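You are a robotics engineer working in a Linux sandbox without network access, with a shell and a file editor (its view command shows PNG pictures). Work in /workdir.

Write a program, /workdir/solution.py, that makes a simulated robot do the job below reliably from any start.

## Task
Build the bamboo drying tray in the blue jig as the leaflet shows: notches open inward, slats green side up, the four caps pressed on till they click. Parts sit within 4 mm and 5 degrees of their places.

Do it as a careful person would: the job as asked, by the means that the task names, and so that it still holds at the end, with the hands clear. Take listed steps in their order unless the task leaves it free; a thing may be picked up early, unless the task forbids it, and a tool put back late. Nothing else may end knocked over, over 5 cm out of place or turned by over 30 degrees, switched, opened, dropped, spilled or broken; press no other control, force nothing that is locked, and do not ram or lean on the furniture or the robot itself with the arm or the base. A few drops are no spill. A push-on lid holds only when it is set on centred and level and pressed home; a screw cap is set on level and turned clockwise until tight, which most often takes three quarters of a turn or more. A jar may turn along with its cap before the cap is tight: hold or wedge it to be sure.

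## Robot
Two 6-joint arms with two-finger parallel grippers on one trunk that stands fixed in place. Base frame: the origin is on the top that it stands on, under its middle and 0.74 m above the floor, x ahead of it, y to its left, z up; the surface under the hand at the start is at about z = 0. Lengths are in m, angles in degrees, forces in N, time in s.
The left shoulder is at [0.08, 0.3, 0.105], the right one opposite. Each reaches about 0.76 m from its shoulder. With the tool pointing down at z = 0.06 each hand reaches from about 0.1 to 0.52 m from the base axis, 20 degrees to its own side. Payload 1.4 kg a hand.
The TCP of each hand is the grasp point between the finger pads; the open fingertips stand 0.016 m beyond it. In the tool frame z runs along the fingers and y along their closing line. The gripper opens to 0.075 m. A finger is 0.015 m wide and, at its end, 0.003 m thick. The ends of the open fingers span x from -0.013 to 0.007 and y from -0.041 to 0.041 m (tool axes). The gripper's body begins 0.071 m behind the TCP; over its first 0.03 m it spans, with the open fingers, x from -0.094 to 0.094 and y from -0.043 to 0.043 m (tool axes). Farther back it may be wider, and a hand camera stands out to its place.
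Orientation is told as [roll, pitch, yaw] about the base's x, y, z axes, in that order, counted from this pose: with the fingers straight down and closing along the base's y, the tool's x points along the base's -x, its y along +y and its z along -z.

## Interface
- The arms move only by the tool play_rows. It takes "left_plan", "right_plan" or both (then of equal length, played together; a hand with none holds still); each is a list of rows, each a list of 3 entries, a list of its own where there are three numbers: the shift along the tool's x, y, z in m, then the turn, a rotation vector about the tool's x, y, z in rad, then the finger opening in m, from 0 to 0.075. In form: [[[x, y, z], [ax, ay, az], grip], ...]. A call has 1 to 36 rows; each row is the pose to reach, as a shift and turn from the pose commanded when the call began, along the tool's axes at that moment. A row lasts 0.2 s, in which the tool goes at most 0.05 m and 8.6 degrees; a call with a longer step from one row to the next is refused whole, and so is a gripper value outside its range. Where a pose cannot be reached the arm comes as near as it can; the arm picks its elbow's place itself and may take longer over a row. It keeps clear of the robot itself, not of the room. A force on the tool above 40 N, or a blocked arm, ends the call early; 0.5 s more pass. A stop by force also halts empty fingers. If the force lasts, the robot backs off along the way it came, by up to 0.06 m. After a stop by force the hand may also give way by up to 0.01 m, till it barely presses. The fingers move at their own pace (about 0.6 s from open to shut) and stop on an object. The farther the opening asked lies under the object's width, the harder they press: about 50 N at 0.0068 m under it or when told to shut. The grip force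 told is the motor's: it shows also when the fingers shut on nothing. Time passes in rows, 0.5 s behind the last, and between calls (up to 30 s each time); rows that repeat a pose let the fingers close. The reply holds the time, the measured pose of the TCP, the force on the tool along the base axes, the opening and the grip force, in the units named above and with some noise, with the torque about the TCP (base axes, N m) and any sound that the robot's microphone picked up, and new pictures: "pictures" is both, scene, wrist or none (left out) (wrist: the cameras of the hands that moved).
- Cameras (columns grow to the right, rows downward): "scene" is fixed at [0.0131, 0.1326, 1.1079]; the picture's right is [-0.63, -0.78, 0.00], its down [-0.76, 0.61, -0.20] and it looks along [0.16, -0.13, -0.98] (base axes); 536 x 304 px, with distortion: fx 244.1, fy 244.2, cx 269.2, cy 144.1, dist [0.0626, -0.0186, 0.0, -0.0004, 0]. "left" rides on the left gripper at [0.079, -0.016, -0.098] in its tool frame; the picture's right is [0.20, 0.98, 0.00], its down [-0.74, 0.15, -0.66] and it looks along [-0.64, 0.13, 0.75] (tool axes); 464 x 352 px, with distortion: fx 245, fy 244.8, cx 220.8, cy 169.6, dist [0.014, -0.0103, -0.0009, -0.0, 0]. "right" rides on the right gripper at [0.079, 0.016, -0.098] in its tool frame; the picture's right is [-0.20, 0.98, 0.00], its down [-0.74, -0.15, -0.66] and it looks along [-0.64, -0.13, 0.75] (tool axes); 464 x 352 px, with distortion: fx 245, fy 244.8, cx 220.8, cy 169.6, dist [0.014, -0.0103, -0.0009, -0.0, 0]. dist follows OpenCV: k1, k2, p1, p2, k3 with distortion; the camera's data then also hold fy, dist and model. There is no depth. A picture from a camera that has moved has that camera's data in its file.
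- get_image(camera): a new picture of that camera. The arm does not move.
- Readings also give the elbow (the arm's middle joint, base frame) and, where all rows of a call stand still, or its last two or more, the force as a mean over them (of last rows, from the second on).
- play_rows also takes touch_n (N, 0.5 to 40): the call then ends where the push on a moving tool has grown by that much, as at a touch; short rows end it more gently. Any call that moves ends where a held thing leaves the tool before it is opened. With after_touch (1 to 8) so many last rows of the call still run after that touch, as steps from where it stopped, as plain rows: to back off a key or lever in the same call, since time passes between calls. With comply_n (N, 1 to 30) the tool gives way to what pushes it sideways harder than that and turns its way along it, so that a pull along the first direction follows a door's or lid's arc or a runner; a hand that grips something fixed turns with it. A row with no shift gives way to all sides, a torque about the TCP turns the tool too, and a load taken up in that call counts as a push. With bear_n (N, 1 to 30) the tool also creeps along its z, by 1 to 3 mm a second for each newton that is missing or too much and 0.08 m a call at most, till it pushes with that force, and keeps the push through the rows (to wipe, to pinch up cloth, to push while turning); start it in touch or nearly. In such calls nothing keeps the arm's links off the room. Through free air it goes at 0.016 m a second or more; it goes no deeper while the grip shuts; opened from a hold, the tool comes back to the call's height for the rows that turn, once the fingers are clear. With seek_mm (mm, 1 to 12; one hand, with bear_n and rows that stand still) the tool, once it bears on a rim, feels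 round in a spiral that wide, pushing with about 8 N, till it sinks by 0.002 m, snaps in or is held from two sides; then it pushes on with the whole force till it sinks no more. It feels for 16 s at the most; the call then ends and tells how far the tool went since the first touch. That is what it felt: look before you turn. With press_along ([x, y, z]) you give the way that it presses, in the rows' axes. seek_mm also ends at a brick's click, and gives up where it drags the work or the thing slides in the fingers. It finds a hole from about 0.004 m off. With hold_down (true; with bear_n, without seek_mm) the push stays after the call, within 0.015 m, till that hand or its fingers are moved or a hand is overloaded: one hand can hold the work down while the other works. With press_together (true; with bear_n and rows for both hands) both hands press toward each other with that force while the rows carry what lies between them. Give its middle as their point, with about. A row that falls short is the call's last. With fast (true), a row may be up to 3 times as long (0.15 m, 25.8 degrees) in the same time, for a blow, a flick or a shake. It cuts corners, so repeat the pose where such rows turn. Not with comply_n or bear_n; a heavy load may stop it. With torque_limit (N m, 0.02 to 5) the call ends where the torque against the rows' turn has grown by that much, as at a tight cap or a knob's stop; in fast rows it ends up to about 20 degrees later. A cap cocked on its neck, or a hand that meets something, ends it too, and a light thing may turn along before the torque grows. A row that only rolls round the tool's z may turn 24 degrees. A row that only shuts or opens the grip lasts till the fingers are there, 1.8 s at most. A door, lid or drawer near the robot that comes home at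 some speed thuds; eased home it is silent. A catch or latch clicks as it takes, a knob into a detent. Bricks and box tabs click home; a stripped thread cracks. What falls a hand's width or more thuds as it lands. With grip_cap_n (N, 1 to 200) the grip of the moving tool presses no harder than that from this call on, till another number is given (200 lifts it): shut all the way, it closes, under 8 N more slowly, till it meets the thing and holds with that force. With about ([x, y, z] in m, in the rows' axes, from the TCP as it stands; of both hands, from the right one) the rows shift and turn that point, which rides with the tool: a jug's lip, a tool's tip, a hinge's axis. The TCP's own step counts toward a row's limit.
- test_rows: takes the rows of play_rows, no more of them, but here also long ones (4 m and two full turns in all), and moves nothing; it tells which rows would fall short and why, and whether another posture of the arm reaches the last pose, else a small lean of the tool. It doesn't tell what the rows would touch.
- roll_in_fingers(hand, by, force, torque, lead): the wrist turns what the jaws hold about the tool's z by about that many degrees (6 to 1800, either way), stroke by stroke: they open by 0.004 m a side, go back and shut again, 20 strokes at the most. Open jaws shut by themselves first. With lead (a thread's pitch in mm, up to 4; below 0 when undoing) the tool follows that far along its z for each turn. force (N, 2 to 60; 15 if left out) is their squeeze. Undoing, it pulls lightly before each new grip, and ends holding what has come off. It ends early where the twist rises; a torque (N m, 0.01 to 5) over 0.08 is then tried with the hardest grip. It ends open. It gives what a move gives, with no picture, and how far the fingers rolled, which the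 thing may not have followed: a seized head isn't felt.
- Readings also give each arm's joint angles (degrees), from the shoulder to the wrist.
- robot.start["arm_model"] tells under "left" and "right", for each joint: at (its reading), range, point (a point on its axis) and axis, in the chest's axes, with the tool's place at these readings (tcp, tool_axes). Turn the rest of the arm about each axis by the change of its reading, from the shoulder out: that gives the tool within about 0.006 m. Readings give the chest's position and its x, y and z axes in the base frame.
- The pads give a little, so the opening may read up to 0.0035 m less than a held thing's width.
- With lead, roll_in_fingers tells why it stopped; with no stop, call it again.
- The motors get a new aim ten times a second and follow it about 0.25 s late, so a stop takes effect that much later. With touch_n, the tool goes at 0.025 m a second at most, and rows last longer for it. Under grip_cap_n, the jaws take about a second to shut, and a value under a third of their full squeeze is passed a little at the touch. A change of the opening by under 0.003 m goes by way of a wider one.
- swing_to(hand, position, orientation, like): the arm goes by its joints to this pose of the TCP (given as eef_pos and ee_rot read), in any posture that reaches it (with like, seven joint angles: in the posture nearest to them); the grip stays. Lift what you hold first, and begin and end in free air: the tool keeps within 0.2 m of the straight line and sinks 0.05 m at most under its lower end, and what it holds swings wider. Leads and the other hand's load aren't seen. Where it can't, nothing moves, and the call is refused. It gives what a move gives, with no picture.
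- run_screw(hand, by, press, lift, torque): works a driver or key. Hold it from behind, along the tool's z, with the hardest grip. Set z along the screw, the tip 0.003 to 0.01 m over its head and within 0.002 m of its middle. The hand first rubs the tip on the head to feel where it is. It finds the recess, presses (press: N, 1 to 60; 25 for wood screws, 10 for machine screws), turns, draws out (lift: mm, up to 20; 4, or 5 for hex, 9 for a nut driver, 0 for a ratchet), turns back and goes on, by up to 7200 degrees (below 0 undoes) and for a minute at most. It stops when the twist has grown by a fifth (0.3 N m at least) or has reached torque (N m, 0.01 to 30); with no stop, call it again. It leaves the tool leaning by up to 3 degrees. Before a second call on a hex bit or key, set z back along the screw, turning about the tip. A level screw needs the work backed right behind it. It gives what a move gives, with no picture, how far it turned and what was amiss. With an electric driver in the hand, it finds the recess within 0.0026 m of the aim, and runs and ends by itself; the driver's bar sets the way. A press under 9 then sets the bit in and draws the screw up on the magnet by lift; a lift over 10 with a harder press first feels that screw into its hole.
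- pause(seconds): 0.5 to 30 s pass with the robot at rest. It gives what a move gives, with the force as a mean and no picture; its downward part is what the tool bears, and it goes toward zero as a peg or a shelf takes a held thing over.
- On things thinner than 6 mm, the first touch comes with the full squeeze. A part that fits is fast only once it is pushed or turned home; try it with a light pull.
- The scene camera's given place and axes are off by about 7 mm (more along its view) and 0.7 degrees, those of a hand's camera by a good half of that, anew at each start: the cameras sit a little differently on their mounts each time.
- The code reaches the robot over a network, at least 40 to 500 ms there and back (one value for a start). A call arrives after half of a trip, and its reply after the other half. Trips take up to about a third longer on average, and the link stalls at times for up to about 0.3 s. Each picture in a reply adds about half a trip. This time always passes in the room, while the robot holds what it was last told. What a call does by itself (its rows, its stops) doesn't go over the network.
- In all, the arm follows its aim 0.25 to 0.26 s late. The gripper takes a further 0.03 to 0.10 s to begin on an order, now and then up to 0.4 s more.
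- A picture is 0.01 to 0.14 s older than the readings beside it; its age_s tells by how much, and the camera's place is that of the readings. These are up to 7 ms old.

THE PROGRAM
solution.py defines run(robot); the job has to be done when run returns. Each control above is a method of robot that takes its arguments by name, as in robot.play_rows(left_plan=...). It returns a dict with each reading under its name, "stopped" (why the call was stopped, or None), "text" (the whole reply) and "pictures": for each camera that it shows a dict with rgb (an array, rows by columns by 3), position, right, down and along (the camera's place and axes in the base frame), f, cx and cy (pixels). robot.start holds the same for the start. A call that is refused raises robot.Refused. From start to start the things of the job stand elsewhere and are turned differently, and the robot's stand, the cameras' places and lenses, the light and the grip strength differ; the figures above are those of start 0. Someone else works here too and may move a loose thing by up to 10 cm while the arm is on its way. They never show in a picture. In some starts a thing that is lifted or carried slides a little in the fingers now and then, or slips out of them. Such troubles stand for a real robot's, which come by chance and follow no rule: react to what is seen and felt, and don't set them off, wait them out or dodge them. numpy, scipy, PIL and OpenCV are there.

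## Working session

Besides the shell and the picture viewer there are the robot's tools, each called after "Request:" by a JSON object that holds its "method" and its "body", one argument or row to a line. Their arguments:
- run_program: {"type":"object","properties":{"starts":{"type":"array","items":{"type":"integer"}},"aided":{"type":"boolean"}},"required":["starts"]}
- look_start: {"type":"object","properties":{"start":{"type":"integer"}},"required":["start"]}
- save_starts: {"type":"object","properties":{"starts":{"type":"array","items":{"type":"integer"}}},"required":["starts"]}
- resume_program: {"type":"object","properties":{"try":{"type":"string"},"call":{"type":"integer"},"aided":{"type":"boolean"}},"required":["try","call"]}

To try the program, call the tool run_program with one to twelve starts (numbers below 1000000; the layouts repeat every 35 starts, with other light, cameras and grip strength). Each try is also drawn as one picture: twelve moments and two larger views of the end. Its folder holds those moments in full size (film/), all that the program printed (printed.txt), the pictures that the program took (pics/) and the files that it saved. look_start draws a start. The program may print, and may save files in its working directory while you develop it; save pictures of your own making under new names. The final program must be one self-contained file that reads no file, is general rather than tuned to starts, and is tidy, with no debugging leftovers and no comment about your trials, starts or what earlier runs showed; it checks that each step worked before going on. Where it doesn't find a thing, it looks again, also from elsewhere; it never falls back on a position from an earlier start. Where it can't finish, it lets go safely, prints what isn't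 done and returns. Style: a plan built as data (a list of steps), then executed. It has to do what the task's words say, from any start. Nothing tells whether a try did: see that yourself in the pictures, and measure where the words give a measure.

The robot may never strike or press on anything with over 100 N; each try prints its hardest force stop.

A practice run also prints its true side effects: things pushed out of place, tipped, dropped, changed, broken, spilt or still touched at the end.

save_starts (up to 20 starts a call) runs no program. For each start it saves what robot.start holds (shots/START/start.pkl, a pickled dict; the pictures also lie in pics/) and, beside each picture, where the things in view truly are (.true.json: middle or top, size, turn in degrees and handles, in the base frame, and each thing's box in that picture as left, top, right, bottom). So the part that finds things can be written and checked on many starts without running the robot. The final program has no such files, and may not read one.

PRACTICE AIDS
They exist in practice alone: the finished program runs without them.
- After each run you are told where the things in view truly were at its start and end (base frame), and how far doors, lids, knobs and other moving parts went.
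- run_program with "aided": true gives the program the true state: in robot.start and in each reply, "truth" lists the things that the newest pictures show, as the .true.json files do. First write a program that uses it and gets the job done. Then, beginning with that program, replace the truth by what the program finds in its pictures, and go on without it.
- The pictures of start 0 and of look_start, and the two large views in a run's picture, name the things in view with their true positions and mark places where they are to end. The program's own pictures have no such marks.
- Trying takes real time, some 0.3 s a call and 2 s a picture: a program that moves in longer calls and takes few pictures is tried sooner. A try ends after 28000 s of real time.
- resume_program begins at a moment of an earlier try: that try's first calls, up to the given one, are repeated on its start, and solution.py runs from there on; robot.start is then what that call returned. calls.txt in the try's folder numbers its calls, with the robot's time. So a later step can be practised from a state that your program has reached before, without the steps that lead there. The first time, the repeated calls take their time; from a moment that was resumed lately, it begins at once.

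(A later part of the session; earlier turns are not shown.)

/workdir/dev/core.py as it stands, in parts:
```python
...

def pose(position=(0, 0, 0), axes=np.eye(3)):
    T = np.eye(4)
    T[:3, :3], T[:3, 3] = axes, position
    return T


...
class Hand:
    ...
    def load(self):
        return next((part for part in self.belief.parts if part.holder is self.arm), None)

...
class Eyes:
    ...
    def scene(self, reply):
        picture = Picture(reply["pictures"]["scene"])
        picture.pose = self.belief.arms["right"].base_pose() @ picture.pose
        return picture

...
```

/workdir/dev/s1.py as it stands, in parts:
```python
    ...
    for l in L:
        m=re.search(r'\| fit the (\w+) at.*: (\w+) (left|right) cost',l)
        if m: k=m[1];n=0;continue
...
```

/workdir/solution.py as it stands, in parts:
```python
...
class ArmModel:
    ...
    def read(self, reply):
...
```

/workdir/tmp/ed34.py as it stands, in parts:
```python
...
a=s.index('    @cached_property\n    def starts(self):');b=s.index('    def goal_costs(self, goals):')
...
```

View /workdir/tmp/ends026.png

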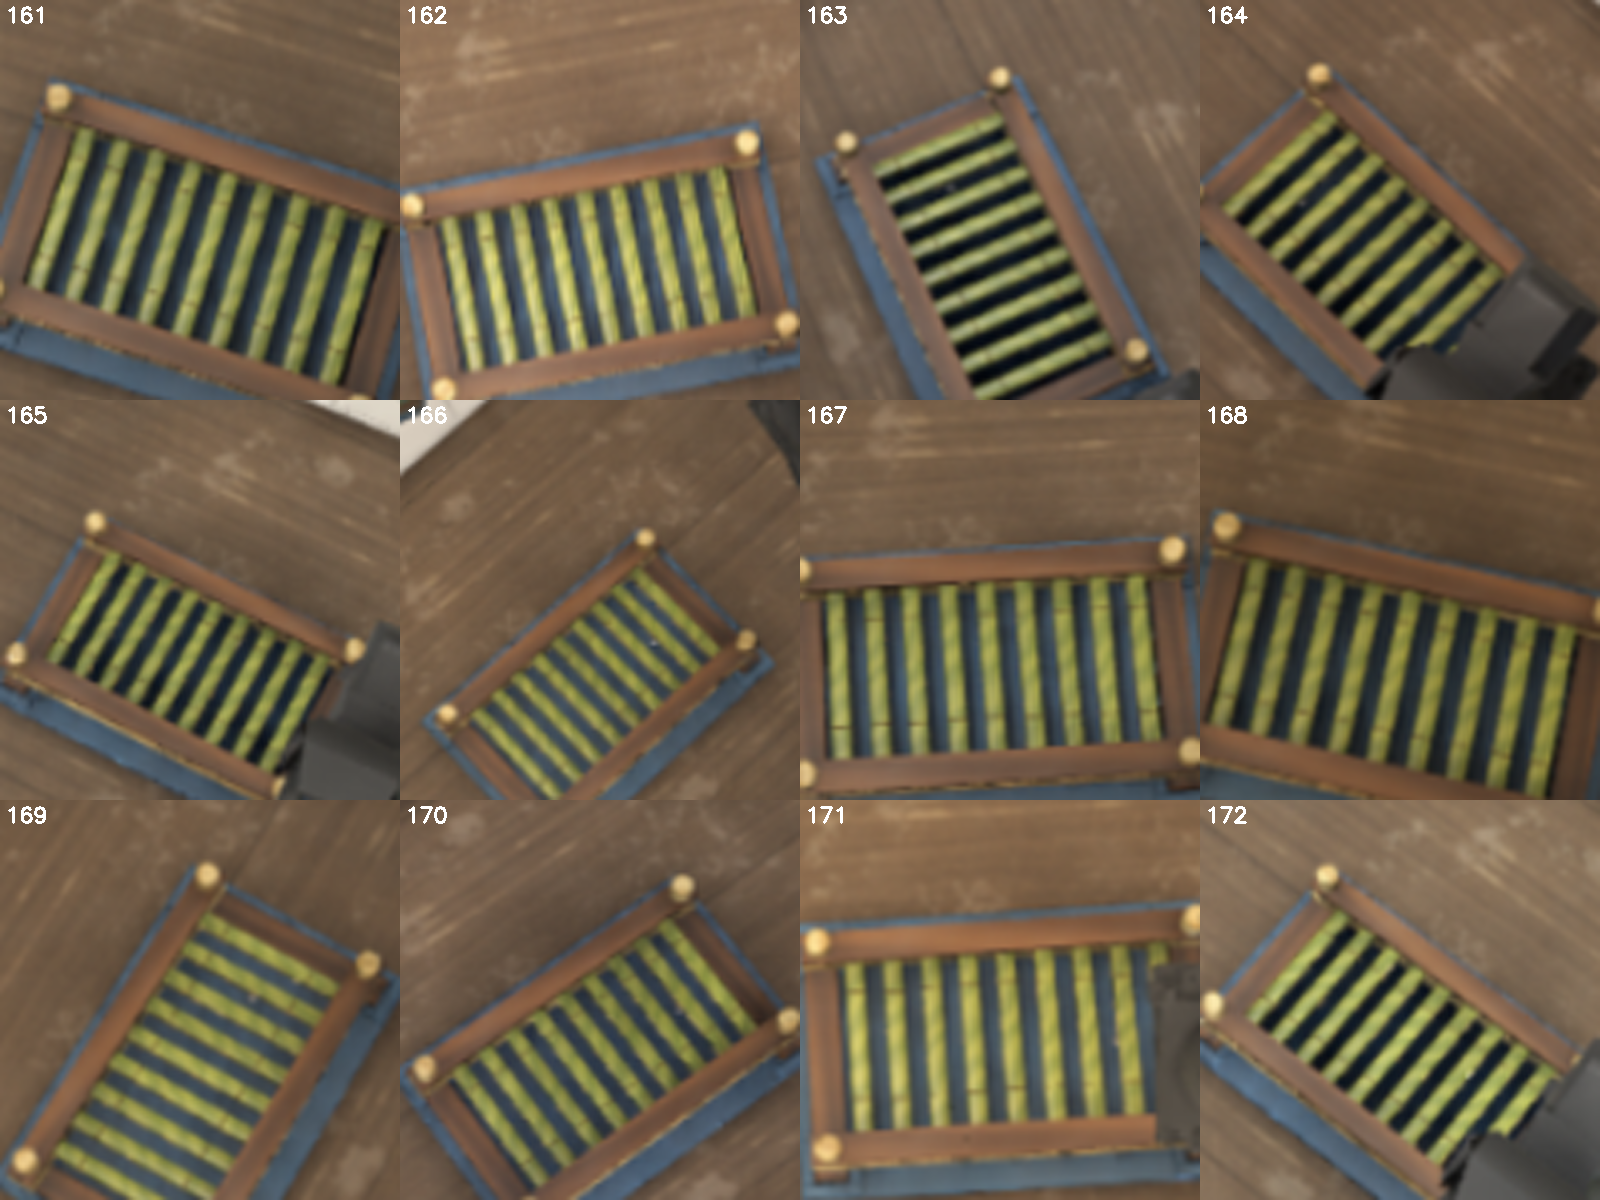

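```bash
cd /workdir; python3 - <<'EOF'
import cv2,glob,numpy as np,json
C={161:(.333,-.005),162:(.333,-.005),163:(.283,-.055),164:(.333,-.105),165:(.333,-.105),166:(.283,-.055),167:(.333,-.005),168:(.333,-.005),169:(.333,-.005),170:(.283,-.055),171:(.333,-.205),172:(.333,-.105)}
tiles=[]
for s,c in C.items():
    im=cv2.imread(sorted(glob.glob(f'runs/026_start{s}/film/*.png'))[-1])
    j=json.load(open(sorted(glob.glob(f'runs/026_start{s}/pics/*scene.json'))[0]))
    d=np.array([*c,.05])-j['position'];z=d@j['along'];f=j.get('f',j.get('fx'));k=im.shape[1]/536
    u,v=(j['cx']+f*(d@j['right'])/z)*k,(j['cy']+f*(d@j['down'])/z)*k
    t=cv2.getRectSubPix(im,(190,190),(float(u),float(v+15)));t=cv2.resize(t,(380,380),interpolation=cv2.INTER_CUBIC)
    cv2.putText(t,str(s),(5,22),0,.7,(255,255,255),2);tiles.append(t)
cv2.imwrite('tmp/ends026.png',np.vstack([np.hstack(tiles[i:i+4]) for i in (0,4,8)]))
# for each pin, the last hand picture that has it well in view
rows=[]
for s,c in C.items():
    row=[]
    for sx,sy in ((1,-1),(-1,-1),(1,1),(-1,1)):
        p=np.array([c[0]+sx*.072,c[1]+sy*.132,.068])
        for fn in sorted(glob.glob(f'runs/026_start{s}/pics/*[tT].json'))[::-1]:
            j=json.load(open(fn));d=p-j['position'];z=d@j['along'];f=j.get('f',j.get('fx'))
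            u,v=j['cx']+f*(d@j['right'])/z,j['cy']+f*(d@j['down'])/z
            if 0<z<.36 and 25<u<440 and 25<v<325: break
        t=cv2.resize(cv2.getRectSubPix(cv2.imread(fn[:-4]+'png'),(130,130),(float(u),float(v))),(190,190),interpolation=cv2.INTER_CUBIC)
        cv2.putText(t,f'{s} {sx:+d}{sy:+d} #{fn.split("/")[-1][:3]}',(3,14),0,.45,(255,255,255),1);row.append(t)
    rows.append(np.hstack(row))
cv2.imwrite('tmp/caps026.png',np.hstack([np.vstack(rows[:6]),np.vstack(rows[6:])]))
EOF
```

```text
(no output)
```

View /workdir/tmp/ends026.png

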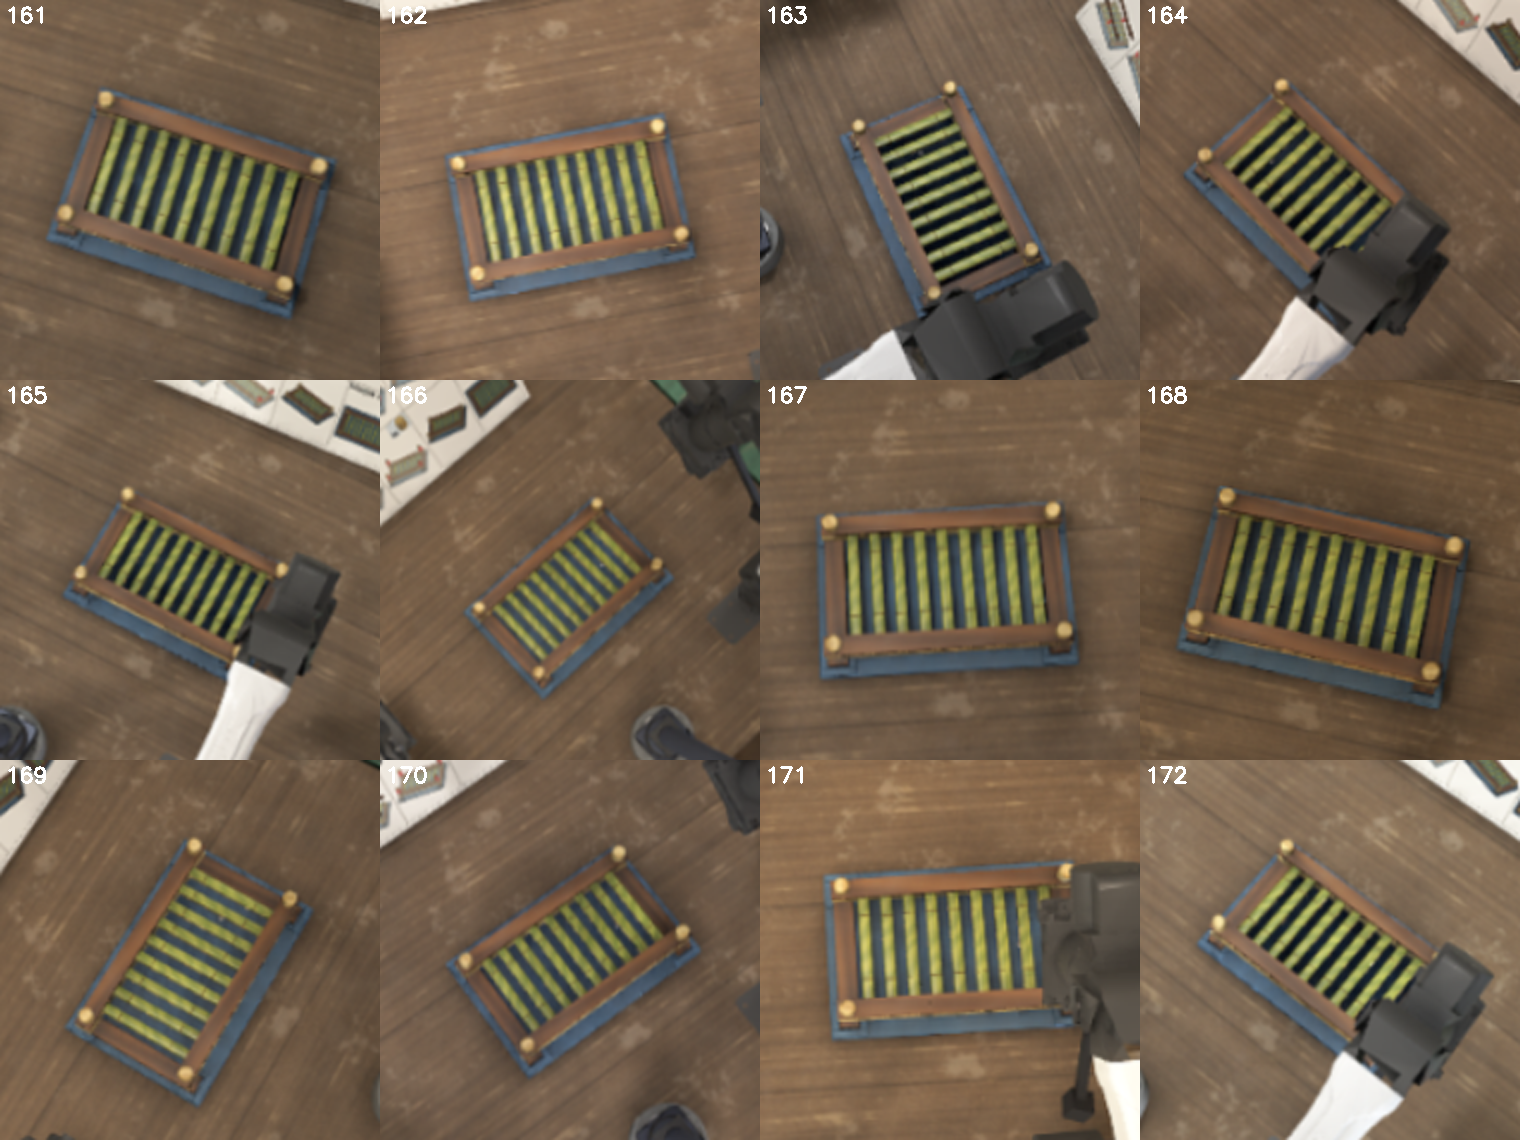

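View /workdir/tmp/caps026.png

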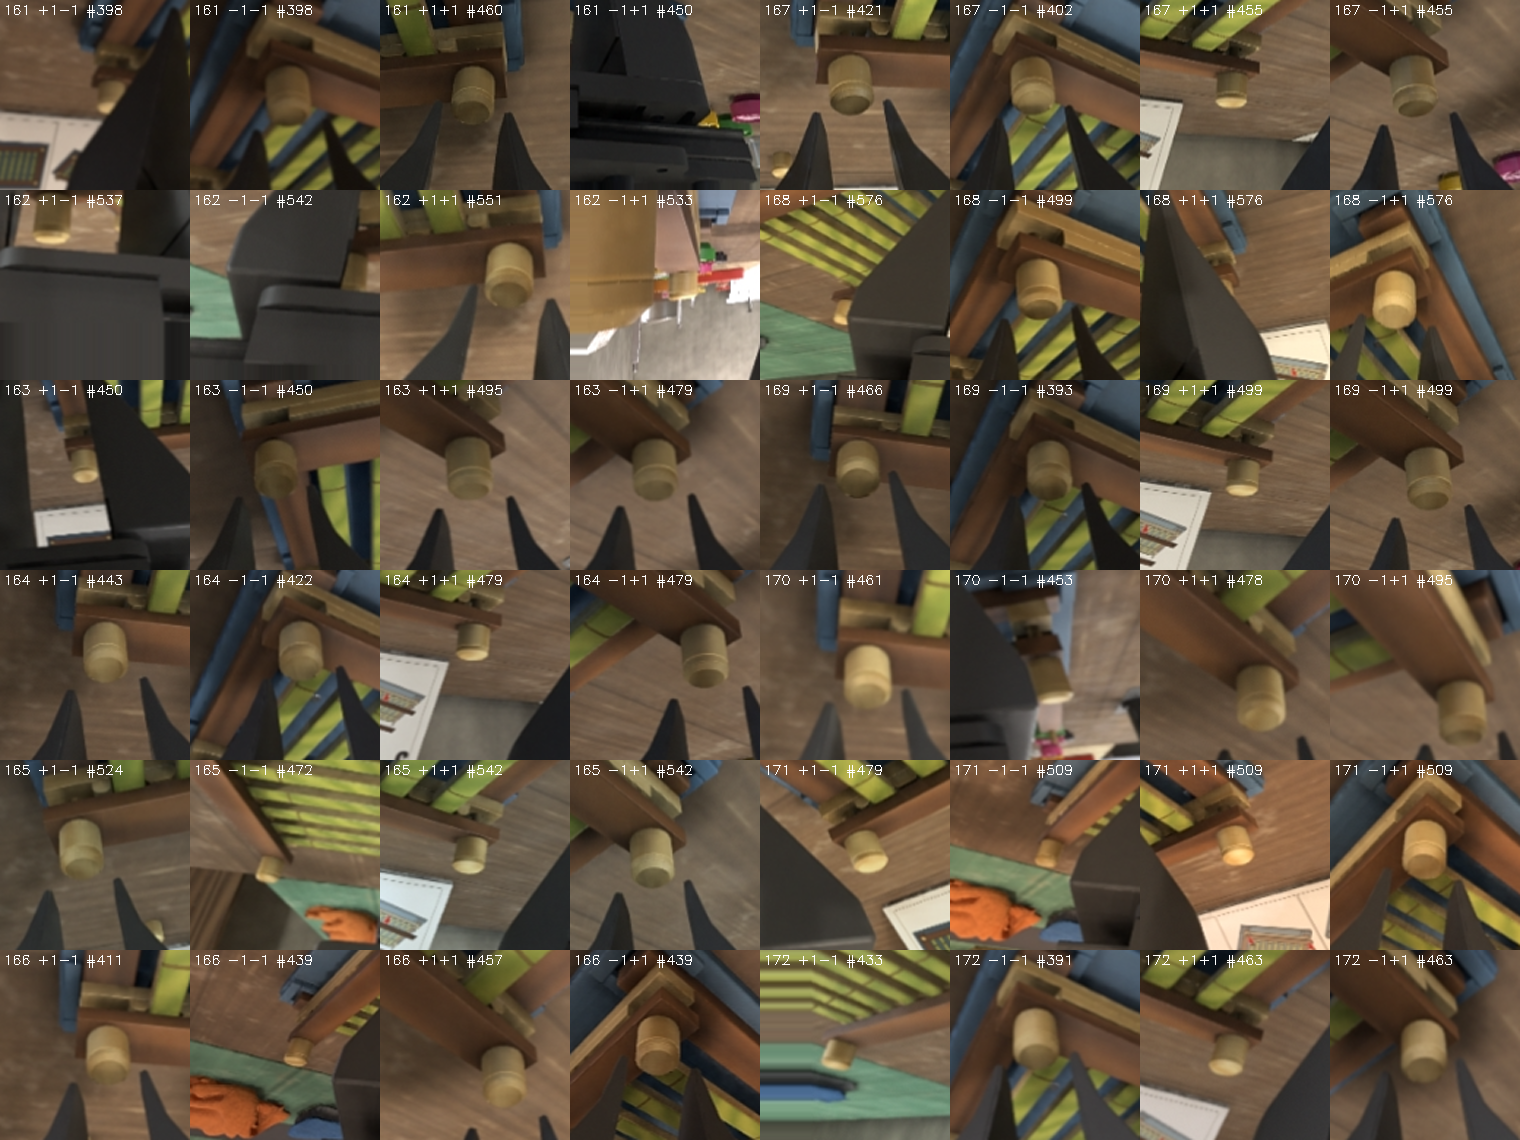

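```bash
cd /workdir; cmp solution.py runs/026_start161/solution.py && echo "same as tested"; cat runs/026_start*/printed.txt | sed -E 's/^While trying to [^:]*: //; s/stopped in row [0-9]+ //; s/the (slat|strip|rail|batten|cap) /the PART /; s/(left|right)/SIDE/g' | cut -c1-90 | sort | uniq -c; python3 - <<'EOF'
import ast,collections
t=ast.parse(open('/workdir/solution.py').read())
used=collections.Counter([n.id for n in ast.walk(t) if isinstance(n,ast.Name) and isinstance(n.ctx,ast.Load)]+[n.attr for n in ast.walk(t) if isinstance(n,ast.Attribute)])
defs=[n.name for n in ast.walk(t) if isinstance(n,(ast.FunctionDef,ast.ClassDef))]+[a.asname or a.name for n in t.body if isinstance(n,(ast.Import,ast.ImportFrom)) for a in n.names]+[x.id for n in t.body if isinstance(n,ast.Assign) for tt in n.targets for x in ast.walk(tt) if isinstance(x,ast.Name)]
print('unused:',[d for d in defs if not used[d] and not d.startswith('__')])
EOF
grep -n "print(" solution.py
```

```text
same as tested
      1 the PART did not click
      7 the PART did not come between the fingers
      6 the PART does not sit in the fingers as it was taken
      3 the PART has slipped out of the fingers
      1 the PART is not where it was
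      1 the PART lies otherwise than it did
      3 the SIDE arm was stopped: (SIDE hand): the held thing SIDE the tool; the commanded pose is
     21 the SIDE arm was stopped: out of reach
unused: ['check', 'NOTCH_FLOOR']
2249:                print(f"While trying to {step}: {trouble}")
2266:            print("Not done:", step)
```

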